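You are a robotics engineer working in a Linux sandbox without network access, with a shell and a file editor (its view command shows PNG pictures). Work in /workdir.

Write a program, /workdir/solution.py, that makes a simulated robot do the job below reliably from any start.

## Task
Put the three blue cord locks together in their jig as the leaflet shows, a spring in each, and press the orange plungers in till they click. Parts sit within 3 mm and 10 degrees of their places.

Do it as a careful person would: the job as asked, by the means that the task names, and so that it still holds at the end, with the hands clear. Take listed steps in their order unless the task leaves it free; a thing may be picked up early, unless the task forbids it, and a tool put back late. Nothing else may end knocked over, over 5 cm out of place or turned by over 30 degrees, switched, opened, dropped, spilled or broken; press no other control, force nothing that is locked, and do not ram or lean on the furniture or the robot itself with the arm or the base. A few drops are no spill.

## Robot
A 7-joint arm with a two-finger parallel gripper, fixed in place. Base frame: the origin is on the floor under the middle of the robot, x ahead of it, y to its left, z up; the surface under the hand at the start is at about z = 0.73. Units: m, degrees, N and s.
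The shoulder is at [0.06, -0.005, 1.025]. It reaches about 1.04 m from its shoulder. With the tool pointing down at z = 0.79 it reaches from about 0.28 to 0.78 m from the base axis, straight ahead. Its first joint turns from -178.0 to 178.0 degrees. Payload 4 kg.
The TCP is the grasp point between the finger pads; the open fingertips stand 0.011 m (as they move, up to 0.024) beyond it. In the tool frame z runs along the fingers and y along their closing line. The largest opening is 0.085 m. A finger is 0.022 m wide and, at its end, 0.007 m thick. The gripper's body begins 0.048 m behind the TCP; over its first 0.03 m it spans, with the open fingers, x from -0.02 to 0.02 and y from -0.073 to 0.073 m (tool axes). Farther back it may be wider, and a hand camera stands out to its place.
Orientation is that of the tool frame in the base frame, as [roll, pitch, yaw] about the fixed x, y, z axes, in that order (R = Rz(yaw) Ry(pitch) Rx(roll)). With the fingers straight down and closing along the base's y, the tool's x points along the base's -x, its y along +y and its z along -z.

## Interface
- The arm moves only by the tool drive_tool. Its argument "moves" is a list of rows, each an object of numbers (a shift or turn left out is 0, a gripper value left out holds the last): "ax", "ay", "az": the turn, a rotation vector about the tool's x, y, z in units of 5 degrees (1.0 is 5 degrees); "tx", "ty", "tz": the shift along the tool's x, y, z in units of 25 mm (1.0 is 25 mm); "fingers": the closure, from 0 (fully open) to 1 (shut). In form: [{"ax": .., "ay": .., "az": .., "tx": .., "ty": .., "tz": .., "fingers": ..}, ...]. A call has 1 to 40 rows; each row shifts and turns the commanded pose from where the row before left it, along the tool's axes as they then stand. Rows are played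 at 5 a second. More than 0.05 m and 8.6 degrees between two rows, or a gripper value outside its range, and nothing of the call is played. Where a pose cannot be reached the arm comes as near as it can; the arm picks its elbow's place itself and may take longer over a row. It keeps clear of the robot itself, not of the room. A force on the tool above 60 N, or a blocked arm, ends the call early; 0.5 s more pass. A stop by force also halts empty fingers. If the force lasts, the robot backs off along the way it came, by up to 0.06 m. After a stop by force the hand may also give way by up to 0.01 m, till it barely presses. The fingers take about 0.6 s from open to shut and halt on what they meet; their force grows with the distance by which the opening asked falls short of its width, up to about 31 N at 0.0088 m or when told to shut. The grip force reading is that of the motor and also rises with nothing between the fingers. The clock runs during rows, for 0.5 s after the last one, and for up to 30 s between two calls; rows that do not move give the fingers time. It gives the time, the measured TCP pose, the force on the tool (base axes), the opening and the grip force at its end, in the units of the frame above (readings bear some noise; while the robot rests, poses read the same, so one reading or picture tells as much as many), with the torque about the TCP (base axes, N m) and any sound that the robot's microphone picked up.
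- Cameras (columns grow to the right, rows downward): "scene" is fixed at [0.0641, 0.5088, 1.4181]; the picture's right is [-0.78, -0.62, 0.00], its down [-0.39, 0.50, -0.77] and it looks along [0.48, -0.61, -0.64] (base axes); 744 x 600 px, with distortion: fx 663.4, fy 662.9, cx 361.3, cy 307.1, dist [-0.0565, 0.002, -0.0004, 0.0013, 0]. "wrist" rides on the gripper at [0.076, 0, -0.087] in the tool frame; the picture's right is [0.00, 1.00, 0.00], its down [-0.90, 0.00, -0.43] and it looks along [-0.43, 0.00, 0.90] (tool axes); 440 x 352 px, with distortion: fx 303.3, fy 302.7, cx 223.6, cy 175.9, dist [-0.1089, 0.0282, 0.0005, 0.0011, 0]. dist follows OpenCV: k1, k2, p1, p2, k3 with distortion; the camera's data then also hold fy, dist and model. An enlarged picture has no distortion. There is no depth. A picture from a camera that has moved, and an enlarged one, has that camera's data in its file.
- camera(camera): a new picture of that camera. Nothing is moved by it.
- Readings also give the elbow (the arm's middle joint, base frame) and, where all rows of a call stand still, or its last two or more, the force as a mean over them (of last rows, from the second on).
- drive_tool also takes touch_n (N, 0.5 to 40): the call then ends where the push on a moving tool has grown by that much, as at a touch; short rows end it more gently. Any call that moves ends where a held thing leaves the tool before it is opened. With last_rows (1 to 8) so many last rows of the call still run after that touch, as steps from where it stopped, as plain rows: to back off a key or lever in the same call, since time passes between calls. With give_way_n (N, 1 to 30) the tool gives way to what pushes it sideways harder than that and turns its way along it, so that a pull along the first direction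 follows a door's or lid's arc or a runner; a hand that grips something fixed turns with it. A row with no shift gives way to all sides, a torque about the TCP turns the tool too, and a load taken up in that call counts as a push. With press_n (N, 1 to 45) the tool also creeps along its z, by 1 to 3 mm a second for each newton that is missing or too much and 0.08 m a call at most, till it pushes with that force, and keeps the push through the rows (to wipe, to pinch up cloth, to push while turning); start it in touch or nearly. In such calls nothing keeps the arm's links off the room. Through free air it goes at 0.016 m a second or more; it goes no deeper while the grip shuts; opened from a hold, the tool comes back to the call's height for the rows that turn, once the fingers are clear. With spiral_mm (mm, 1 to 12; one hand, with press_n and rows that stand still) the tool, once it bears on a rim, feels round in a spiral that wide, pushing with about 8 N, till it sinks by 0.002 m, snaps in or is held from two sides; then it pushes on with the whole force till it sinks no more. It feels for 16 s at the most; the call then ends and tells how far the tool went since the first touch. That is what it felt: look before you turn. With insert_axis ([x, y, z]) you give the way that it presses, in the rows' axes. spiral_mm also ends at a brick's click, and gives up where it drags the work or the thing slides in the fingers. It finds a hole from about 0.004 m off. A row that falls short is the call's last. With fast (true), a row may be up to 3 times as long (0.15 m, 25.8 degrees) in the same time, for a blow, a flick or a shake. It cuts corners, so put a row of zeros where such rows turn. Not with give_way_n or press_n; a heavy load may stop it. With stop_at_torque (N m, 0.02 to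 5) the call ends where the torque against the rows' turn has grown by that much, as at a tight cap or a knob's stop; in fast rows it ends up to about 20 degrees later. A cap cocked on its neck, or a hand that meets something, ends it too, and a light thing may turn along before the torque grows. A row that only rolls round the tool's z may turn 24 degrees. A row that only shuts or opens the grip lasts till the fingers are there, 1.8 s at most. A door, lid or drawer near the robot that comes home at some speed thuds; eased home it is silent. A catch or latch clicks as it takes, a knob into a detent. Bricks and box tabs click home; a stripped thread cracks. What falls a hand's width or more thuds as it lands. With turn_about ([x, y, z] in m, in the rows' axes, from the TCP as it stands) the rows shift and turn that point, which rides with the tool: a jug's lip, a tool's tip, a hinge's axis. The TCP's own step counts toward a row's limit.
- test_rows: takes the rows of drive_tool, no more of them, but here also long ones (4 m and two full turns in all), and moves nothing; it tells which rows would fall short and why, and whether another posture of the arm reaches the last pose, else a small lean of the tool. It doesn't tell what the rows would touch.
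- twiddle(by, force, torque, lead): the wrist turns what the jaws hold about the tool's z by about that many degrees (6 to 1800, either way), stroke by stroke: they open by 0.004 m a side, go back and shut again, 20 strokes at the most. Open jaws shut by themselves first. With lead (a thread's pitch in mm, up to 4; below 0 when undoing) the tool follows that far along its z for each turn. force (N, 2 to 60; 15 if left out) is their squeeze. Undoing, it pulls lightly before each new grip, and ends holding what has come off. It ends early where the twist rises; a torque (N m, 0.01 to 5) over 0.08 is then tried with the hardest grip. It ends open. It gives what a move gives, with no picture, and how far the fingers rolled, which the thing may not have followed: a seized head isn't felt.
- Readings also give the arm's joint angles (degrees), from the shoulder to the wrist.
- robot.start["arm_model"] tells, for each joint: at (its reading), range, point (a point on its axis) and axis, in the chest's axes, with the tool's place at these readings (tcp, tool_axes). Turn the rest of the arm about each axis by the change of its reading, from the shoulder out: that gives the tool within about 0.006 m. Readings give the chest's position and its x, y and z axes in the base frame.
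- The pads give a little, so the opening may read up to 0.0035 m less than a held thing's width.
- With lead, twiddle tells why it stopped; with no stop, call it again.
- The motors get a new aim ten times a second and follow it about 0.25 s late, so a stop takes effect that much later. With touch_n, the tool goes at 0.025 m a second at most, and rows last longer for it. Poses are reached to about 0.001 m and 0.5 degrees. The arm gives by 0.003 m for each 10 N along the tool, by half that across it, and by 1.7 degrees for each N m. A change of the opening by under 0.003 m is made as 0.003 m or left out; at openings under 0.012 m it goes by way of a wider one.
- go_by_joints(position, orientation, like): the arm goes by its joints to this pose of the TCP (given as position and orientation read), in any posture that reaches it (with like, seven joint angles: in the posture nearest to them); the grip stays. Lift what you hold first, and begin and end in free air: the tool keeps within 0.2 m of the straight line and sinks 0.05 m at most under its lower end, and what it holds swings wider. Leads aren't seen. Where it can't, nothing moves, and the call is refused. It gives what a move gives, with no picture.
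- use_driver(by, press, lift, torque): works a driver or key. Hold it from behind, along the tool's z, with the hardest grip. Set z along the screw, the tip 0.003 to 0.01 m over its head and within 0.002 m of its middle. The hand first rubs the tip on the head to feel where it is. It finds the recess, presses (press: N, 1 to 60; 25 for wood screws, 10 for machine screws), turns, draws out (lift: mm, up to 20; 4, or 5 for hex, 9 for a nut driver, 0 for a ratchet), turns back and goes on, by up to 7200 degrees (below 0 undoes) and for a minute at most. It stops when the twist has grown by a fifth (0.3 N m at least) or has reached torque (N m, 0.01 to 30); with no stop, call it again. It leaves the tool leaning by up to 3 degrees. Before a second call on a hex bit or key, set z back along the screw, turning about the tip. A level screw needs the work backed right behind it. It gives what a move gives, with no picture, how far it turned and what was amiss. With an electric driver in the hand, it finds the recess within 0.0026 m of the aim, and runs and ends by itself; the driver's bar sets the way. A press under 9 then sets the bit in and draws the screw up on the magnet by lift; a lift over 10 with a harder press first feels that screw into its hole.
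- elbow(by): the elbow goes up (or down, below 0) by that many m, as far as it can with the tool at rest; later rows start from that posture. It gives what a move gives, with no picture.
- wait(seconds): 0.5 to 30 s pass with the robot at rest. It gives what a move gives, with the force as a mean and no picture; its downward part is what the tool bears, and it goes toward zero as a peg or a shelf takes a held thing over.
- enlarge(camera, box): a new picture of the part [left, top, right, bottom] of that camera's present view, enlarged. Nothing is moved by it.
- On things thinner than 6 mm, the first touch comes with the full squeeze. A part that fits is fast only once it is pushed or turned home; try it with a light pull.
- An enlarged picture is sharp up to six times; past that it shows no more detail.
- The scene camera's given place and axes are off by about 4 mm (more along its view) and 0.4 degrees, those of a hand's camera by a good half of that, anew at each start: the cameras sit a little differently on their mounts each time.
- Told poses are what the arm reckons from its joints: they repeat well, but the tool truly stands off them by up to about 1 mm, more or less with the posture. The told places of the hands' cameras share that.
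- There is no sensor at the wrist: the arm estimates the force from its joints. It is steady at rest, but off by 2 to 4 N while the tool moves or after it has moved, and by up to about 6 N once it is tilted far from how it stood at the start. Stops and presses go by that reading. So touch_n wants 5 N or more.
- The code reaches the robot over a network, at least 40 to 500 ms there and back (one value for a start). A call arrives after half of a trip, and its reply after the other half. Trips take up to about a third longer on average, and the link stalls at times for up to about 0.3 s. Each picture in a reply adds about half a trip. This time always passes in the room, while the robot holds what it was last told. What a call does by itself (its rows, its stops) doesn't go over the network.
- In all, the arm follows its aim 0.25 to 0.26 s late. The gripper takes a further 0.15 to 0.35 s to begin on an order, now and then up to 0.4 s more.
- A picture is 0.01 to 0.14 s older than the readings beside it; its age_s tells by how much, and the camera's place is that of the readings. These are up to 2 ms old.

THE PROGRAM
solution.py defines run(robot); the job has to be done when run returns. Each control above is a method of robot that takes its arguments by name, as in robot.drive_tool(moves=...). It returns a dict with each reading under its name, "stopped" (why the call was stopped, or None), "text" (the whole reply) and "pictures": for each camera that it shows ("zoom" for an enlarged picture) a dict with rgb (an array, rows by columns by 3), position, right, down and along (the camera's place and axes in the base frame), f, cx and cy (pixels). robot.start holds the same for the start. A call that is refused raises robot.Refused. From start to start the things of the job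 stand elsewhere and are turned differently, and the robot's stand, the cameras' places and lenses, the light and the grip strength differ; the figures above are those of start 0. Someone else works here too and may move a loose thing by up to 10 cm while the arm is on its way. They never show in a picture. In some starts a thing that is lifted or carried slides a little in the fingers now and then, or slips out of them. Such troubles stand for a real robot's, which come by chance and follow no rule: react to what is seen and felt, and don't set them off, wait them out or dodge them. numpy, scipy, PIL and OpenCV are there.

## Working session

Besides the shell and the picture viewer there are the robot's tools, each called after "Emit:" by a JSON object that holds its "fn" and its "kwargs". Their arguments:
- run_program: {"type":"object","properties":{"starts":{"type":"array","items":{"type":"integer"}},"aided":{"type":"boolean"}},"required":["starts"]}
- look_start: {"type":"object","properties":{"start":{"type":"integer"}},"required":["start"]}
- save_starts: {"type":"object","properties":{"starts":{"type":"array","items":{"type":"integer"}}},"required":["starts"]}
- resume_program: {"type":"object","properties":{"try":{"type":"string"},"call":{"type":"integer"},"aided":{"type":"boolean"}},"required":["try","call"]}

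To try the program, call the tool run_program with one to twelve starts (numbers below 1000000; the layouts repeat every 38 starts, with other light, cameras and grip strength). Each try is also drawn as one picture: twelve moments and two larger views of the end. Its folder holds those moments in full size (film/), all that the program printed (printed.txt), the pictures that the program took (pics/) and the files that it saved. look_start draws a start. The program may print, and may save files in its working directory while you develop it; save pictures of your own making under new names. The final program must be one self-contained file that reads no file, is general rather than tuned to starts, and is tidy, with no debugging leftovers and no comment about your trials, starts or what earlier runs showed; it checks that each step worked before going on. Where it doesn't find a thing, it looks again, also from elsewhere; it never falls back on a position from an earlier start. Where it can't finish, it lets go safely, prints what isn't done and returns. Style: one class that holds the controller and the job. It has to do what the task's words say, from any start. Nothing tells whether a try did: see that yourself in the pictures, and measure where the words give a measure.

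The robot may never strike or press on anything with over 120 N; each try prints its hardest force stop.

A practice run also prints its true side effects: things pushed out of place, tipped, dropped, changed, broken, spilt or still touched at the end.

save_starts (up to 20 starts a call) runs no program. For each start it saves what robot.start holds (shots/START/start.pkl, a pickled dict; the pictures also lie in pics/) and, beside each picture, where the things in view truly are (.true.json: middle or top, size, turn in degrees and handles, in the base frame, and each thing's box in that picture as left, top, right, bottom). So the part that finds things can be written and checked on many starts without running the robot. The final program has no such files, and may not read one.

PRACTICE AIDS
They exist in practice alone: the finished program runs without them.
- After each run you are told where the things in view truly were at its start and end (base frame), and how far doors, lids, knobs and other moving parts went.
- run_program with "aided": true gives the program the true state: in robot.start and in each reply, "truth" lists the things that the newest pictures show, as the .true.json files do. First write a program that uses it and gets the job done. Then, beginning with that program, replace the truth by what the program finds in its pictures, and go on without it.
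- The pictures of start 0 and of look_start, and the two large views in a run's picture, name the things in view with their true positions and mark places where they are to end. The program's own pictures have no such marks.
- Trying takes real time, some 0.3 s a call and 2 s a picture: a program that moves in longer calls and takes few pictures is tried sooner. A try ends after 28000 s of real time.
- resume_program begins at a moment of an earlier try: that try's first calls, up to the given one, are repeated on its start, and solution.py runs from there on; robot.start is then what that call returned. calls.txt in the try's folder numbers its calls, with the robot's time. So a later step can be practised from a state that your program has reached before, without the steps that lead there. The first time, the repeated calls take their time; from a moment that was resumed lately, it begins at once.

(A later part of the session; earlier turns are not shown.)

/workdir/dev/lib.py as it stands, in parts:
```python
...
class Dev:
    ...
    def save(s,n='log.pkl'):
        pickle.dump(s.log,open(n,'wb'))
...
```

```bash
cd /workdir && ls runs/035_start412/film; sed -n 1,400p runs/035_start412/calls.txt | cut -c1-170 | awk 'NR>=60 && NR<=190'; ls runs/035_start412/pics | head -150 | tr '\n' ' '
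```

```text
00_0s.png
01_29s.png
02_81s.png
03_114s.png
04_147s.png
05_211s.png
06_279s.png
07_390s.png
08_482s.png
09_598s.png
10_824s.png
11_894s.png
60 111.7 s enlarge
61 113.6 s drive_tool
62 115.0 s drive_tool
63 115.8 s drive_tool
64 116.5 s drive_tool
65 117.4 s drive_tool
66 118.1 s drive_tool
67 120.3 s drive_tool
68 121.0 s drive_tool
69 121.9 s drive_tool
70 122.7 s drive_tool
71 123.5 s drive_tool
72 124.6 s drive_tool
73 125.8 s drive_tool
74 130.6 s drive_tool
75 130.6 s enlarge
76 130.8 s enlarge
77 133.2 s drive_tool
78 133.2 s enlarge
79 134.1 s drive_tool
80 134.9 s drive_tool
81 135.6 s drive_tool
82 136.4 s drive_tool
83 139.2 s drive_tool
84 140.3 s drive_tool
85 141.9 s drive_tool
86 143.4 s drive_tool
87 144.9 s drive_tool
88 144.9 s enlarge
89 146.8 s drive_tool
90 151.4 s drive_tool
91 151.5 s enlarge
92 151.9 s enlarge
93 153.9 s drive_tool
94 154.0 s enlarge
95 157.7 s drive_tool
96 157.8 s enlarge
97 158.2 s enlarge
98 160.2 s drive_tool
99 160.2 s enlarge
100 162.6 s drive_tool
101 162.6 s enlarge
102 163.1 s enlarge
103 165.3 s drive_tool
104 165.3 s enlarge
105 168.6 s drive_tool
106 172.8 s drive_tool
107 173.6 s drive_tool
108 174.3 s drive_tool
109 175.1 s drive_tool
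110 175.8 s drive_tool
111 177.8 s drive_tool
112 179.0 s drive_tool
113 180.1 s drive_tool
114 180.2 s enlarge
115 188.1 s drive_tool
116 188.2 s enlarge
117 188.7 s enlarge
118 190.3 s drive_tool
119 193.3 s drive_tool
120 194.4 s drive_tool
121 195.6 s drive_tool
122 199.1 s drive_tool
123 204.2 s drive_tool
124 204.3 s enlarge
125 204.7 s enlarge
126 205.3 s enlarge
127 205.7 s enlarge
128 207.7 s drive_tool
129 207.7 s enlarge
130 210.9 s drive_tool
131 215.1 s drive_tool
132 215.9 s drive_tool
133 216.7 s drive_tool
134 218.6 s drive_tool
135 219.8 s drive_tool
136 220.9 s drive_tool
137 221.0 s enlarge
138 228.3 s drive_tool
139 228.4 s enlarge
140 228.9 s enlarge
141 230.6 s drive_tool
142 231.4 s drive_tool
143 232.1 s drive_tool
144 232.9 s drive_tool
145 235.8 s drive_tool
146 237.0 s drive_tool
147 238.1 s drive_tool
148 239.8 s drive_tool
149 244.8 s drive_tool
150 244.9 s enlarge
151 245.3 s enlarge
152 247.3 s drive_tool
153 247.3 s enlarge
154 251.1 s drive_tool
155 251.2 s enlarge
156 251.6 s enlarge
157 253.6 s drive_tool
158 253.7 s enlarge
159 256.7 s drive_tool
160 260.7 s drive_tool
161 261.4 s drive_tool
162 262.2 s drive_tool
163 263.0 s drive_tool
164 263.7 s drive_tool
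165 265.7 s drive_tool
166 266.5 s drive_tool
167 267.3 s drive_tool
168 268.0 s drive_tool
169 268.8 s drive_tool
170 270.1 s drive_tool
171 271.3 s drive_tool
172 271.4 s enlarge
173 278.9 s drive_tool
174 279.0 s enlarge
175 279.5 s enlarge
176 281.2 s drive_tool
177 281.9 s drive_tool
178 282.7 s drive_tool
179 283.4 s drive_tool
180 284.2 s drive_tool
181 287.4 s drive_tool
182 288.6 s drive_tool
183 289.7 s drive_tool
184 293.0 s drive_tool
185 298.0 s drive_tool
186 298.1 s enlarge
187 298.5 s enlarge
188 300.6 s drive_tool
189 300.6 s enlarge
190 304.0 s drive_tool
000_scene.json 000_scene.png 000_wrist.json 000_wrist.png 004_zoom.json 004_zoom.png 005_zoom.json 005_zoom.png 007_zoom.json 007_zoom.png 008_zoom.json 008_zoom.png 011_zoom.json 011_zoom.png 012_zoom.json 012_zoom.png 014_zoom.json 014_zoom.png 015_zoom.json 015_zoom.png 018_zoom.json 018_zoom.png 019_zoom.json 019_zoom.png 022_zoom.json 022_zoom.png 023_zoom.json 023_zoom.png 024_zoom.json 024_zoom.png 026_zoom.json 026_zoom.png 027_zoom.json 027_zoom.png 028_zoom.json 028_zoom.png 031_zoom.json 031_zoom.png 032_zoom.json 032_zoom.png 033_zoom.json 033_zoom.png 036_zoom.json 036_zoom.png 037_zoom.json 037_zoom.png 038_zoom.json 038_zoom.png 040_zoom.json 040_zoom.png 041_zoom.json 041_zoom.png 042_zoom.json 042_zoom.png 045_zoom.json 045_zoom.png 047_zoom.json 047_zoom.png 050_zoom.json 050_zoom.png 053_zoom.json 053_zoom.png 055_zoom.json 055_zoom.png 058_zoom.json 058_zoom.png 060_zoom.json 060_zoom.png 063_zoom.json 063_zoom.png 066_zoom.json 066_zoom.png 070_zoom.json 070_zoom.png 071_zoom.json 071_zoom.png 073_zoom.json 073_zoom.png 091_zoom.json 091_zoom.png 092_zoom.json 092_zoom.png 094_zoom.json 094_zoom.png 105_zoom.json 105_zoom.png 109_zoom.json 109_zoom.png 110_zoom.json 110_zoom.png 112_zoom.json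 112_zoom.png 115_zoom.json 115_zoom.png 116_zoom.json 116_zoom.png 118_zoom.json 118_zoom.png 120_zoom.json 120_zoom.png 121_zoom.json 121_zoom.png 123_zoom.json 123_zoom.png 135_zoom.json 135_zoom.png 138_zoom.json 138_zoom.png 139_zoom.json 139_zoom.png 147_zoom.json 147_zoom.png 148_zoom.json 148_zoom.png 149_zoom.json 149_zoom.png 150_zoom.json 150_zoom.png 152_zoom.json 152_zoom.png 161_zoom.json 161_zoom.png 164_zoom.json 164_zoom.png 165_zoom.json 165_zoom.png 176_zoom.json 176_zoom.png 177_zoom.json 177_zoom.png 179_zoom.json 179_zoom.png 181_zoom.json 181_zoom.png 182_zoom.json 182_zoom.png 184_zoom.json 184_zoom.png 199_zoom.json 199_zoom.png 202_zoom.json 202_zoom.png 203_zoom.json 203_zoom.png 215_zoom.json 215_zoom.png 216_zoom.json 216_zoom.png 218_zoom.json 218_zoom.png 
```

```bash
cd /workdir && grep -c . runs/03[3-6]_start*/printed.txt | wc -l; cat runs/03[3-6]_start*/printed.txt | sort | uniq -c; echo; grep -l "left the fingers" runs/03[3-6]_start*/printed.txt | wc -l;  grep -l "not where" runs/03[3-6]_start*/printed.txt | wc -l; grep -n "def " solution.py
```

```text
38
     38 All three cord locks are together.
      6 Setback: a barrel is not where it was
      3 Setback: a plunger is not where it was
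      1 Setback: a spring is not where it was
      4 Setback: the barrel left the fingers
      3 Setback: the plunger left the fingers
      8 Setback: the spring left the fingers

10
10
47:def wrap(angle, period=360.0):
51:def heading(vector):
55:def unit(vector):
59:def turn(vector):
64:def pose_of(position=(0, 0, 0), axes=np.eye(3)):
70:def shifted(pose, shift):
74:def carried(pose, points):
78:def tool_axes(yaw, tilt=0.0):
83:def yaw_and_tilt(pose):
87:def crossing(first, second):
94:def oval(a, b, z, power=2.8):
102:def loft(*sections):
106:def box(x, y, z, step=1e3):
113:def coil(phase):
140:def middle(kind, pose):
144:def bottom(part):
148:def resting(kind, axes, xy, ground):
154:def end_for_end(kind, pose):
166:def view_of(picture):
174:def project(view, points):
179:def on_level(view, pixel, z):
185:def scale_at(view, point):
190:def rescaled(view, point, scale):
199:def from_above(view, image, z):
206:def sample(image, pixels):
211:def blur(image, sigma):
215:def gradient(image):
219:def disc(radius):
223:def grown(mask, radius):
227:def filled(shape, outlines):
235:def silhouette(view, solids):
239:def placed(kind, pose):
243:def peaks(score, radius, least):
250:def tints(view):
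258:def colour_mask(view, kind):
269:def contrasts(view, kind):
279:def outline(view, kind, pose, hidden):
302:def edge_offsets(images, pixels, normals, reach):
313:def fit_outline(view, kind, guess, slack, axes=np.eye(3), hidden=None, reach=3.0):
325:    def pose_at(state):
354:def slide_template(view, image, kind, guess, draw, reach, method=cv2.TM_CCORR):
371:def match_shape(view, kind, guesses, reach):
373:    def draw(to_pixels, shape):
391:def grain(grey):
398:def match_coil(view, guesses, reach, hidden=None):
400:    def draw(to_pixels, shape):
416:def spun(pose, step):
421:def tipped(kind, pose, rotation):
427:def find_shape(view, kind, guesses, reach, slack, axes=np.eye(3), hidden=None):
434:def find_coil(view, guesses, reach, tips, hidden=None):
446:def find_resting(view, kind, xy, ground, reach, hidden=None):
469:def colour_covered(view, kind, pose):
474:def plunger_coloured(view, inside, score):
483:def mouth_first(view, pose):
487:    def level(points):
501:def cells(points):
506:def map_value(table_map, points):
511:def mean_of(layers):
520:def stacked(heights, solids):
528:def room_map(free):
533:def socket_pose(jig, index):
537:def jig_solids(jig):
542:def jig_candidates(views):
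564:def find_socket(view, pose, reach):
571:def socket_sights(views, jig, mount, reach):
580:def fit_mount(sights, jig):
582:    def poses(state):
585:    def misses(state):
597:def find_leaflet(views, jig):
614:def leaflet_solid(foot):
620:def leaflet_heights(foot):
628:def glints(view, hidden):
637:def read_table(views, jig):
667:def wrist_of(pose):
671:def bearing(point):
676:def awkwardness(points):
681:def reachable(pose, spare=0.0):
696:def within_reach(pose):
703:def finger_boxes(inner, outer):
711:def hand_points(closed, opened):
720:def headroom(heights, pose, points):
726:def between(start, goal, step):
735:def swing(start, start_yaw, goal):
756:def lean_of(axis, yaw):
761:def closings(kind, pose):
775:def next_leans(kind, lean):
785:def grasps(kind, pose, heights, gap):
834:    def __init__(self, robot):
856:    def take_readings(self, reply):
864:    def play(self, rows, **options):
877:    def follow(self, poses, **options):
886:    def straight(self, goal, step=20.0, **options):
889:    def settle(self, goal, point=FINGERTIP * Z, within=0.3):
899:    def rise(self, by):
902:    def set_opening(self, width):
907:    def unwound_yaw(self):
912:    def turning_to(self, pose):
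916:    def held_pose(self):
919:    def moving_points(self):
925:    def grounds(self):
929:    def heights(self, spare, without=None):
934:    def travel_heights(self):
938:    def travel(self, goal):
957:    def unfold(self):
970:    def enlarge(self, window):
982:    def camera_pose(self):
985:    def pixel_of(self, point):
992:    def zoom(self, point, size):
1000:    def wide_view(self, window=(0, 0, 440, 352)):
1005:    def lock_solids(self):
1008:    def hide_known(self, view):
1014:    def vantage(self, point, distance, yaw, slant):
1021:    def look_at(self, point, distance, slants=(24, -22), yaws=()):
1034:    def survey(self, shift=0.0):
1046:    def find_jig(self):
1065:    def calibrate(self, jig):
1089:    def known_at(self, kind, xy, within=14):
1093:    def missing(self, kind):
1096:    def forget(self, part):
1099:    def examine(self, kind, point, ground, reach, view=None):
1104:        def fit_on(level, centre, within):
1118:    def measure(self, part):
1131:    def enter(self, kind, pose):
1138:    def check_spot(self, spot, from_here=False):
1153:    def is_new(self, spot):
1157:    def ranked(self, spots):
1159:        def promise(spot):
1168:    def spots_in_view(self):
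1171:    def gather(self, spots, patience):
1179:    def scan_jig(self):
1195:    def take_stock(self, views, patience):
1204:    def look_round(self, xy, radius):
1211:    def search_near(self, gone):
1222:    def plan_grasp(self, part):
1236:    def view_part(self, part, grasp):
1263:    def correct_height(self, part, point, miss):
1270:    def pick(self, part, grasp):
1306:    def lose(self, part):
1313:    def measure_grip(self):
1337:    def tilt_for(self, rest):
1343:    def on_table(self, xy, yaw, rest):
1350:    def free_place(self, rest):
1370:    def put_down(self, rest=0.0):
1389:    def release(self, room):
1394:    def plan_drag(self, part):
1403:        def cost(shift):
1421:    def drag(self, part, tool, shift):
1435:    def jig_yaws(self):
1438:    def upright_hand(self, point):
1442:    def nearest_lock(self, xy):
1445:    def seat(self, kind, index):
1450:    def find_seated(self, kind, index):
1458:    def find_spring(self, index):
1466:    def find_lodged(self, kind, index):
1480:    def check_lock(self, kind, index):
1495:    def tool_for(self, pose):
1504:    def grip_is_fit(self):
1511:    def insert(self, index):
1548:    def lower_into(self, seat):
1562:    def press(self, index):
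1582:    def begin(self):
1585:    def in_the_way(self, part):
1589:    def choose(self, kind):
1606:    def follow_up(self, gone):
1616:    def look_again(self, kind):
1626:    def advance(self, kind, index):
1640:    def make_room(self, kind):
1648:    def next_action(self):
1665:    def attempt(self, action):
1674:    def free_hand(self):
1682:    def let_go(self):
1689:    def recover(self):
1693:    def run(self):
1700:    def report(self):
1711:def run(robot):
```

```bash
cd /workdir && python3 - <<'E'
from PIL import Image, ImageDraw
import glob,os
fs=sorted(glob.glob('runs/035_start412/pics/*_zoom.png'))
sel=[f for f in fs if 100<=int(os.path.basename(f)[:3])<=260]
W=210
cols=7
rows=(len(sel)+cols-1)//cols
im=Image.new('RGB',(cols*W,rows*W))
d=ImageDraw.Draw(im)
for i,f in enumerate(sel):
    p=Image.open(f).convert('RGB'); p.thumbnail((W,W))
    im.paste(p,((i%cols)*W,(i//cols)*W)); d.text(((i%cols)*W+2,(i//cols)*W+2),os.path.basename(f)[:3],fill=(255,255,0))
im.save('/tmp/m412.png'); print(im.size,len(sel))
E
sed -n 1225,1445p solution.py
```

```text
(1470, 1260) 39
        for spare, gap, penalty in ((7, 8, 0), (4, 6, 1), (2, 4, 2), (1, 3, 3.5)):
            if any(option.cost < penalty for option in options):
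                break
            for grasp in grasps(part.kind, part.pose, self.heights(spare, without=part), gap):
                grasp.cost += penalty + self.turning_to(grasp.tool) / 300
                grasp.cost += abs(wrap(yaw_and_tilt(grasp.tool)[0] - bearing(grasp.tool[:3, 3]))) / 400
                grasp.cost += 3 * sum(np.linalg.norm(carried(tool, PAD_MARKS) - carried(grasp.tool, PAD_MARKS)) < 12
                                      for tool in self.failed_grasps)
                options.append(grasp)
        return min(options, key=lambda option: option.cost, default=None)

    def view_part(self, part, grasp):
        """Measures a part anew from two places over its grasp; tells whether it is still there."""
        heights, points = self.travel_heights(), self.moving_points()
        yaw, tilt = yaw_and_tilt(grasp.tool)
        axes, rays = tool_axes(yaw, max(tilt, -5)), []
        for back, aside in ((145, 45), (95, 0)):
            centre = middle(part.kind, part.pose)
            options = [pose_of(centre + axes @ [0, side * aside, -back], axes) for side in (1, -1)]
            options = [shifted(pose, max(-headroom(heights, pose, points), 0) * Z) for pose in options]
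            options = [pose for pose in options if reachable(pose)]
            if options:
                self.travel(min(options, key=lambda pose: np.linalg.norm(pose[:3, 3] - SHOULDER) + 5 * pose[2, 3]))
            else:
                self.look_at(centre, back + 100)
            if aside:
                self.look_round(centre, 80)
            pose = self.measure(part)
            if pose is None and rays:
                self.look_at(centre, 190, yaws=[yaw])
                pose = self.measure(part)
            if pose is not None:
                part.pose, camera = pose, self.camera_pose()[:3, 3]
                rays.append((camera, unit(middle(part.kind, pose) - camera)))
        if len(rays) == 2:
            self.correct_height(part, *crossing(*rays))
        return pose is not None

    def correct_height(self, part, point, miss):
        """Moves a part that may be propped on something to where two lines of sight to it cross."""
        change = point - middle(part.kind, part.pose)
        beside_something = map_value(self.heights(15, without=part), point) > TABLE
        if beside_something and miss < 1.5 and 3.5 < abs(change[2]) < 25 and point[2] > TABLE + 4:
            part.pose = shifted(part.pose, change)

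    def pick(self, part, grasp):
        """Takes a part in the hand and lifts it; returns the grasp that was used."""
        self.set_opening(FULL_OPENING)
        for _ in range(3):
            if not self.view_part(part, grasp):
                self.lose(part)
            viewed, grasp = grasp, self.plan_grasp(part)
            if grasp is None:
                raise RuntimeError(f"the fingers have no room at a {part.kind}")
            if np.abs(viewed.tool - grasp.tool)[:3, :3].max() < 0.6:
                break
        self.failed_grasps.append(grasp.tool)  # until it has worked
        self.set_opening(grasp.width + 2 * grasp.gap)
        above = shifted(grasp.tool, (GRIP_DEPTH[part.kind] + 16) * Z)
        self.travel(above)
        self.settle(above, within=0.5)
        for _ in range(2):
            if not self.straight(grasp.tool, step=4, touch_n=8):
                self.settle(grasp.tool, within=0.5)
                break
        if self.tool[2, 3] > grasp.tool[2, 3] + 2.5:
            raise RuntimeError(f"the fingers met something at a {part.kind}")
        self.set_opening(0)
        if not -4.5 < self.width - grasp.width < 2.5:
            self.set_opening(grasp.width + 2 * grasp.gap)
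            self.rise(35)
            self.lose(part)
        grip = np.linalg.inv(self.tool) @ grasp.part
        grip[1, 3] -= middle(part.kind, grip)[1]
        self.held = Record(kind=part.kind, grip=grip, first_grip=grip, width=grasp.width,
                           tilt=yaw_and_tilt(self.tool)[1])
        self.forget(part)
        self.rise(30)
        self.failed_grasps.pop()
        return grasp

    def lose(self, part):
        """Gives up on the known place of a part, so that it is looked for."""
        self.forget(part)
        self.losses.append(Record(kind=part.kind, xy=middle(part.kind, part.pose)[:2]))
        self.last_seen.append(self.losses[-1])
        raise RuntimeError(f"a {part.kind} is not where it was")

    def measure_grip(self):
        """Measures how the held part sits between the pads, where it may have slid; tells whether it could."""
        kind, axes = self.held.kind, self.tool[:3, :3]
        guess = self.tool @ self.held.first_grip
        view = self.zoom(middle(kind, guess), HEIGHT[kind] + 22)
        if kind == "spring":
            fit = find_coil(view, [guess], 8, [5 * axes[:, 1]])
        else:
            fit = fit_outline(view, kind, guess, [1.5, 0.7, 0.5, 0.7, 1.2, 4], axes, view.fingers)
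            turned = [tipped(kind, guess, angle * axes[:, 1]) for angle in range(-30, 31, 10)]
            for start, slack, lead in ((guess, [3, 0.7, 3, 0.7, 3, 4], 0.03),
                                       (match_shape(view, kind, turned, 10)[0].pose, [4, 0.7, 5, 0.7, 12, 4], 0.1)):
                slid = fit_outline(view, kind, start, slack, axes, view.fingers)
                if (slid.score > fit.score + lead
                        and colour_covered(view, kind, slid.pose) > 0.96 * colour_covered(view, kind, fit.pose)):
                    fit = slid
        seen = fit.score > SURE[kind] - 0.14 * (kind == "spring")
        if seen:
            # A picture tells distance only roughly, and a part doesn't slide up into the hand by itself.
            sight = unit(middle(kind, fit.pose) - view.camera[:3, 3])
            risen = (middle(kind, guess) - middle(kind, fit.pose)) @ axes[:, 2]
            self.held.grip = np.linalg.inv(self.tool) @ shifted(fit.pose, np.clip(1.2 * risen, 0, 5) * sight)
        return seen

    def tilt_for(self, rest):
        """The hand's tilt that comes nearest to giving the held part that lean; one held by its ends stays level."""
        if self.held.width == HEIGHT[self.held.kind]:
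            return self.held.tilt
        return np.clip(wrap(rest - lean_of(tool_axes(0) @ self.held.grip[:3, 2], 0)), -42, 60)

    def on_table(self, xy, yaw, rest):
        """The tool's pose that has the held part on the table with that lean, or as low as the fingers can go."""
        kind, grip = self.held.kind, self.held.grip
        tool = resting(kind, tool_axes(yaw, self.tilt_for(rest)) @ grip[:3, :3], xy, TABLE) @ np.linalg.inv(grip)
        lowest = carried(tool, hand_points(self.held.width, self.held.width + 14))[:, 2].min()
        return shifted(tool, max(TABLE - lowest, 0) * Z)

    def free_place(self, rest):
        """The tool's pose that puts the held part, with that lean, on a free and handy piece of table."""
        heights = self.heights(12)
        free = room_map(self.bare & (self.heights(0) <= TABLE))
        spots = self.jig[:2, 3] + np.mgrid[-200:201:20, -300:301:20].reshape(2, -1).T
        spots = spots[map_value(free, spots) > 25]
        way = np.linalg.norm(spots - self.tool[:2, 3], axis=1) + np.linalg.norm(spots - self.jig[:2, 3], axis=1)
        costs = way / 2 + 8 * np.maximum(60 - map_value(free, spots), 0) + 10 * awkwardness(spots)
        hand = hand_points(self.held.width, self.held.width + 14)
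        leaning = abs(rest) > 25 or abs(self.tilt_for(rest)) > 35
        for spot in spots[np.argsort(costs)][:60]:
            options = []
            for offset in range(-135, 136, 15):
                tool = self.on_table(spot, bearing(spot) + offset, rest)
                if reachable(tool, 10) and reachable(shifted(tool, 70 * Z), 10) and headroom(heights, tool, hand) > -1:
                    options.append((self.turning_to(tool) + abs(abs(offset) - 90) * (3 if leaning else 0.2), tool))
            if options:
                return min(options, key=lambda option: option[0])[1]
        raise RuntimeError("there is no free place on the table")

    def put_down(self, rest=0.0):
        """Sets the held part on the table with that lean."""
        kind = self.held.kind
        self.measure_grip()
        for _ in range(3):
            goal = self.free_place(rest)
            spot = middle(kind, goal @ self.held.grip)
            self.travel(shifted(goal, 70 * Z))
            self.look_round(spot, 90)
            if map_value(self.heights(20), spot) <= TABLE:
                break
        self.measure_grip()
        goal = self.on_table(spot, yaw_and_tilt(goal)[0], rest)
        self.straight(shifted(goal, 22 * Z), step=12)
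        self.settle(shifted(goal, 22 * Z), within=0.6)
        self.straight(shifted(goal, -0.8 * Z), step=2, touch_n=6)
        self.parts.append(Record(kind=kind, pose=goal @ self.held.grip))
        self.release(14)

    def release(self, room):
        width, self.held = self.held.width, None
        self.set_opening(width + room)
        self.rise(30)

    def plan_drag(self, part):
        """The tool's pose with the shut fingertips on a part and the shift that gives it most room, or None."""
        tight, hand = self.heights(0, without=part), hand_points(0, 0)
        room = room_map(tight <= TABLE)
        points = carried(part.pose, POINTS[part.kind])
        highest = points[points[:, 2] > points[:, 2].max() - 1]
        top = max(0.6 * highest + 0.4 * highest.mean(0), key=partial(map_value, room)) + 0.5 * Z
        shares = np.linspace(0, 1, 9)

        def cost(shift):
            way = points + shares[:, None, None] * shift
            rubbing = np.maximum(map_value(tight, way) - way[..., 2], 0).mean()
            return 150 * rubbing - min(map_value(room, top + shift), 50) + awkwardness(top + shift)

        tools = []
        for yaw, tilt in product(range(0, 360, 15), (0, -20, 20, -40, 40)):
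            turned = hand @ tool_axes(yaw, tilt).T
            tip = turned[turned[:, 2] < turned[:, 2].min() + 0.5].mean(0)
            tools.append((abs(tilt), pose_of(top - tip, tool_axes(yaw, tilt))))
        tools = [tool for _, tool in sorted(tools, key=lambda entry: 20 * entry[0] + self.turning_to(entry[1]))]
        shifts = sorted(oval(40, 40, 0, 2)[::2], key=cost)[:12]
        for shift, heights, tool in product(shifts, [self.heights(spare, without=part) for spare in (3, 1)], tools):
            way = [shifted(tool, share * shift) for share in shares] + [shifted(tool, 30 * Z)]
            if all(reachable(pose, 4) and headroom(heights, pose, hand) > -0.5 for pose in way):
                return tool, shift
        return None

    def drag(self, part, tool, shift):
        """Draws a part by its top out of a place where the fingers have no room."""
        self.set_opening(0)
        self.travel(shifted(tool, 25 * Z))
        self.settle(shifted(tool, 8 * Z), within=0.5)
        self.forget(part)
        self.last_seen.append(Record(kind=part.kind, xy=(middle(part.kind, part.pose) + shift)[:2]))
        if self.straight(shifted(tool, -12 * Z), step=2, touch_n=6):
            self.straight(shifted(self.tool, -2 * Z))
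            self.straight(shifted(self.tool, shift), step=4, touch_n=20)
        self.rise(30)

    # ----- Assembling -----

    def jig_yaws(self):
        return heading(self.jig[:3, 0]) + np.array([0, 180])

    def upright_hand(self, point):
        """The tool's pose with the fingertips at a point, pointing down and closing across the jig."""
        return min((pose_of(point + FINGERTIP * Z, tool_axes(yaw)) for yaw in self.jig_yaws()), key=self.turning_to)

    def nearest_lock(self, xy):
        return min(range(3), key=lambda index: np.linalg.norm(xy - socket_pose(self.jig, index)[:2, 3]))

    def seat(self, kind, index):
```

View /tmp/m412.png

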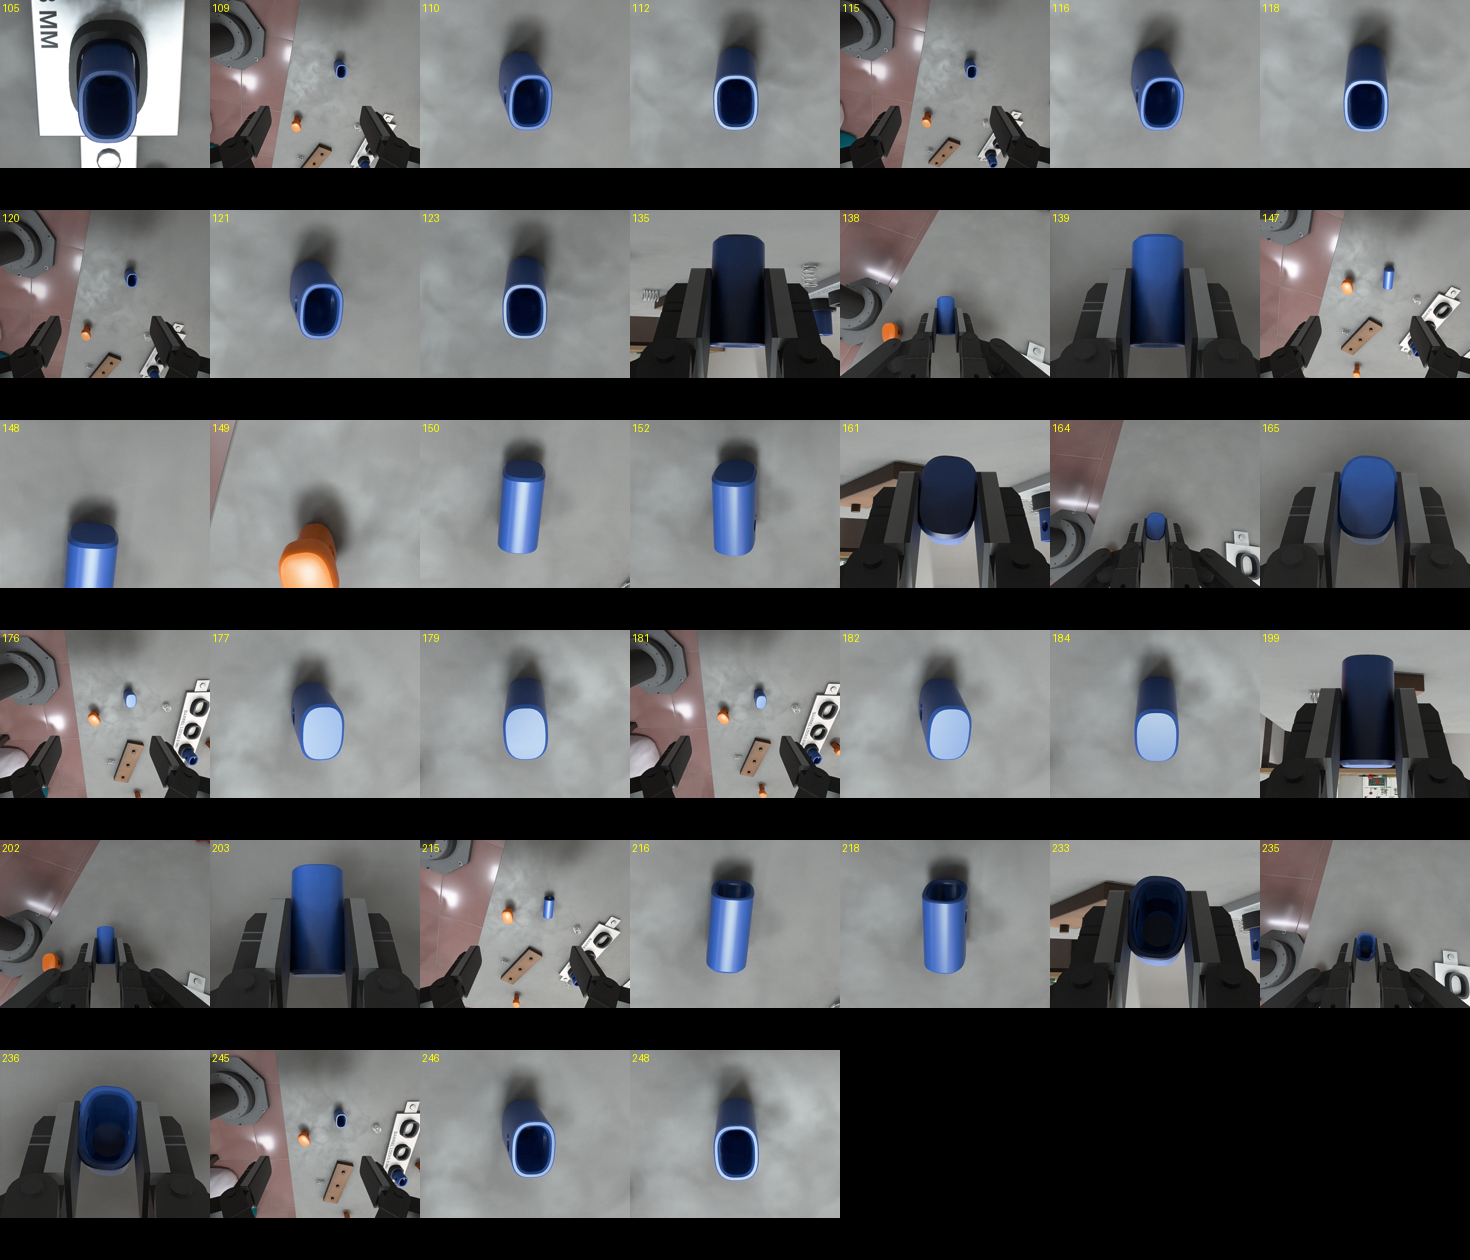

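```bash
cd /workdir && sed -n 20,46p solution.py; sed -n 120,165p solution.py; sed -n 425,500p solution.py; sed -n 1085,1150p solution.py; ls dev src
```

```text
# The work.
TABLE = 730.0
PLATE = TABLE + 8.0
SOCKET_PITCH = 55.0
SOCKET_DEPTH = 12.0
KINDS = ("barrel", "spring", "plunger")
HEIGHT = {"barrel": 36.0, "spring": 16.0, "plunger": 32.0}
SEAT = {"barrel": PLATE, "spring": PLATE + 3.0, "plunger": PLATE + 19.5}
RIM = PLATE + HEIGHT["barrel"]
LODGED = RIM - 15.0  # a loose part that reaches no lower than this rests on a barrel
LEAFLET_WIDTH, LEAFLET_HEIGHT, LEAFLET_SLOPE = 420.0, 265.0, np.tan(np.radians(60))

# The robot.
SHOULDER = np.array([60.0, -5.0, 1025.0])
UPPER_ARM, FOREARM, WRIST_TO_TCP = 420.8, 314.3, 309.5
WRIST_REACH = 733.0
FINGERTIP = 24.0
FULL_OPENING = 85.0

# Maps of the table have cells of 1 mm, with x along their rows.
MAP_CORNER, MAP_SHAPE = np.array([100.0, -700.0]), (1400, 1100)


# ---------------------------------------------------------------------------------------------
# Geometry
# ---------------------------------------------------------------------------------------------

# Each thing as a list of convex solids.
SOLIDS = {
    "barrel": [loft((12.4, 9, 0), (12.9, 9.5, 0.5), (12.9, 9.5, 35.5), (12.4, 9, 36))],
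    "spring": [loft((6, 6, 0, 2), (6, 6, 16, 2))],
    "plunger": [loft((8.5, 5.2, 0), (10, 6.7, 1.8), (10, 6.7, 22.6)),
                loft((13.15, 9.5, 22), (13.15, 9.5, 29.5), (11.55, 7.9, 31.6), (2, 1.4, 32))],
    "socket": [loft((17.15, 13.7, 0), (17.15, 13.7, SOCKET_DEPTH))],
    "seated barrel": [loft((12.9, 9.5, 11), (12.9, 9.5, 35.5), (12.4, 9, 36))],
}
SOLIDS["seated plunger"] = SOLIDS["plunger"][1:]
POINTS = {kind: np.vstack(solids) for kind, solids in SOLIDS.items()}

# The ways in which a part can rest: the turn from upright, and after what yaw it looks the same.
RESTS = {
    "barrel": [(0 * X, 180), (90 * X, 180), (90 * Y, 180)],
    "spring": [(0 * X, 1), (90 * X, 180)],
    "plunger": [(0 * X, 180), (180 * X, 180), (82 * X, 360), (82 * Y, 360)],
}


def middle(kind, pose):
    return carried(pose, POINTS[kind][:, 2].max() / 2 * Z)


def bottom(part):
    return carried(part.pose, POINTS[part.kind])[:, 2].min()


def resting(kind, axes, xy, ground):
    """Pose of a part so turned, with its middle over `xy` and its lowest point on the ground."""
    foot = np.asarray(xy)[:2] - axes[:2, 2] * HEIGHT[kind] / 2
    return pose_of([*foot, ground - (POINTS[kind] @ axes[2]).min()], axes)


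def end_for_end(kind, pose):
    return pose @ pose_of(HEIGHT[kind] * Z, turn(180 * X))


# ---------------------------------------------------------------------------------------------
# Pictures
# ---------------------------------------------------------------------------------------------

# The least score of a fit that counts as having seen the thing.
SURE = {"barrel": 0.58, "spring": 0.67, "plunger": 0.52, "socket": 0.6}




def find_shape(view, kind, guesses, reach, slack, axes=np.eye(3), hidden=None):
    """The best of some guesses, moved by up to `reach` and then refined by the outline."""
    rough = match_shape(view, kind, guesses, reach)[0]
    fit = fit_outline(view, kind, rough.pose, slack, axes, hidden)
    return Record(pose=fit.pose, score=(fit.score + rough.score) / 2)


def find_coil(view, guesses, reach, tips, hidden=None):
    """The best of some guesses for a spring, moved by up to `reach` and then tried with small turns."""
    fit = match_coil(view, [pose for guess in guesses for pose in spun(guess, 90)], reach, hidden)[0]
    fit = match_coil(view, spun(fit.pose, 30), 3, hidden)[0]
    for tip in tips:
        poses = [tipped("spring", fit.pose, step * tip) for step in (-3, -2, -1, 1, 2, 3)]
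        best = match_coil(view, [pose @ pose_of(axes=turn(spin * Z)) for pose in poses for spin in (-20, 0, 20)],
                          3, hidden)[0]
        fit = best if best.score > fit.score + 0.015 else fit
    return fit


def find_resting(view, kind, xy, ground, reach, hidden=None):
    """The pose of a part that rests on the ground within `reach` of `xy`, however it stands or lies."""
    fits = []
    for tip, period in RESTS[kind]:
        guesses = [resting(kind, turn(yaw * Z) @ turn(tip), xy, ground) for yaw in range(0, period, 15)]
        if kind == "spring":
            fits.append(find_coil(view, guesses, reach, [3 * Z] if tip.any() else [], hidden))
        else:
            fits.append(find_shape(view, kind, guesses, reach, [3, 3, 0.3, 0.3, 0.3, 15], hidden=hidden))
    best = max(fits, key=lambda fit: fit.score + 0.04 * (fit is fits[0]))
    if kind != "spring" and best.score < 0.8:
        leaning = [find_shape(view, kind, [fit.pose], 3, [3, 3, 3, 20, 20, 20], hidden=hidden) for fit in fits]
        best = max([best, *leaning], key=lambda fit: fit.score + 0.08 * (fit is best))
    if kind == "barrel" and not mouth_first(view, best.pose):
        best.pose = end_for_end(kind, best.pose)
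    inside = silhouette(view, placed(kind, best.pose))
    if hidden is not None and (inside & hidden).sum() > 0.35 * inside.sum():
        best.score = 0.0
    if kind == "plunger" and not plunger_coloured(view, inside, best.score):
        best.score = 0.0
    return best


def colour_covered(view, kind, pose):
    """The pixels of a part's colour in its silhouette, less the others there."""
    return (2 * colour_mask(view, kind)[silhouette(view, placed(kind, pose))] - 1).sum()


def plunger_coloured(view, inside, score):
    """Whether a part of a view is orange and not yellow, or else bleached but with a well fitting outline."""
    red, green = tints(view)
    vivid = inside & (red > 0.7) & (view.rgb[..., 0] < 240)
    if vivid.sum() > 0.02 * inside.sum():
        return np.median(green[vivid] / red[vivid]) < 0.73
    return score > 0.62


def mouth_first(view, pose):
    """Whether the z of a barrel's pose points to its mouth, and not to its closed end."""
    blue = contrasts(view, "barrel")[0]

    def level(points):
        return np.median(np.nan_to_num(sample(blue, project(view, carried(pose, points)))))

    if pose[2, 2] > 0.7:
        return level(oval(5, 3, 36)) < 0.75 * level(oval(11.5, 8.2, 36))
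    side = 9.3 * Y * np.sign((view.camera[:3, 3] - pose[:3, 3]) @ pose[:3, 1])
    cord_hole = oval(2.5, 2.5, 0)[:, [0, 2, 1]] + side
    return level(cord_hole + 26 * Z) < level(cord_hole + 10 * Z)


# ---------------------------------------------------------------------------------------------
# The table as a whole
# ---------------------------------------------------------------------------------------------

        return True

    # ----- Keeping track of the loose parts -----

    def known_at(self, kind, xy, within=14):
        return next((part for part in self.parts
                     if part.kind == kind and np.linalg.norm(middle(kind, part.pose)[:2] - xy[:2]) < within), None)

    def missing(self, kind):
        return 3 - sum(kind in lock for lock in self.locks) - sum(part.kind == kind for part in self.parts)

    def forget(self, part):
        self.parts = [other for other in self.parts if other is not part]

    def examine(self, kind, point, ground, reach, view=None):
        """A close look for a part near a point over that ground, or on what else is there; its pose, or None."""
        view = view or self.zoom(point, 2 * reach + HEIGHT[kind] + 16)
        hidden, grounds = view.hidden | silhouette(view, self.lock_solids() if ground < RIM else []), self.grounds()

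        def fit_on(level, centre, within):
            fit = find_resting(view, kind, on_level(view, project(view, centre), centre[2] + level - ground),
                               level, within, hidden)
            fit.worth = fit.score - 0.06 * (map_value(grounds, middle(kind, fit.pose)) != level)
            return fit

        best = fit_on(ground, point, reach)
        if SURE[kind] - 0.15 < best.score and best.worth < 0.85 and ground < RIM:
            centre = middle(kind, best.pose)
            levels = set(map_value(grounds, centre + box((-14, 14), (-14, 14), (0, 0), step=4)).tolist())
            others = [fit_on(level, centre, 6) for level in levels if level != ground and level <= TABLE + 20]
            best = max([best, *others], key=lambda fit: fit.worth)
        return best.pose if best.score > SURE[kind] else None

    def measure(self, part):
        """A new close look at a known part; its pose, or None."""
        if bottom(part) > LODGED:
            return self.find_lodged(part.kind, self.nearest_lock(part.pose[:2, 3]))
        ground = min((TABLE, PLATE, PLATE + SOCKET_DEPTH), key=lambda level: abs(level - bottom(part)))
        pose = self.examine(part.kind, middle(part.kind, part.pose), ground, 12)
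        if part.kind == "barrel" and pose is not None and pose[:3, 2] @ part.pose[:3, 2] < 0:
            # A lying barrel's ends are told apart by its cord hole; where that is out of sight, they stay as known.
            sight = unit(self.camera_pose()[:3, 3] - pose[:3, 3])
            if abs(pose[2, 2]) < 0.7 and abs(sight @ pose[:3, 1]) < 0.5:
                return end_for_end("barrel", pose)
        return pose

    def enter(self, kind, pose):
        """Notes a loose part, unless it is known or that sight has already misled twice."""
        centre = middle(kind, pose)
        misled = sum(loss.kind == kind and np.linalg.norm(loss.xy - centre[:2]) < 5 for loss in self.losses)
        if misled < 2 and not self.known_at(kind, centre, 10):
            self.parts.append(Record(kind=kind, pose=pose))

    def check_spot(self, spot, from_here=False):
        """Looks closely at a spot and notes it as a part or as a dud."""
        ground = min(float(map_value(self.fixed_heights, spot.xy)), PLATE)
        point = np.array([*spot.xy, ground + HEIGHT[spot.kind] / 2])
        if not from_here:
            try:
                self.look_at(point, 230)
            except RuntimeError:
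                return
        pose = self.examine(spot.kind, point, ground, 14)
        if pose is None:
            self.duds.append(spot)
        else:
dev:
__pycache__
after.sh
brief.sh
build.sh
butter.py
butter_spring.py
devsol.py
ed.py
exp_drag.py
exp_lean.py
exp_pull.py
exp_state.py
g2.py
g3.py
g4.py
geom.py
grid.py
lib.py
mont.py
par.pkl
parB.pkl
parP.pkl
show.py
t1.py
t10.py
t11.py
t12.py
t13.py
t14.py
t15.py
t16.py
t17.py
t18.py
t19.py
t2.py
t20.py
t21.py
t3.py
t4.py
t5.py
t6.py
t7.py
t8.py
t9.py
truth.py
viz.py
wrap.py

src:
a_base.py
b_vision.py
c_survey.py
d_arm.py
e_job.py
```

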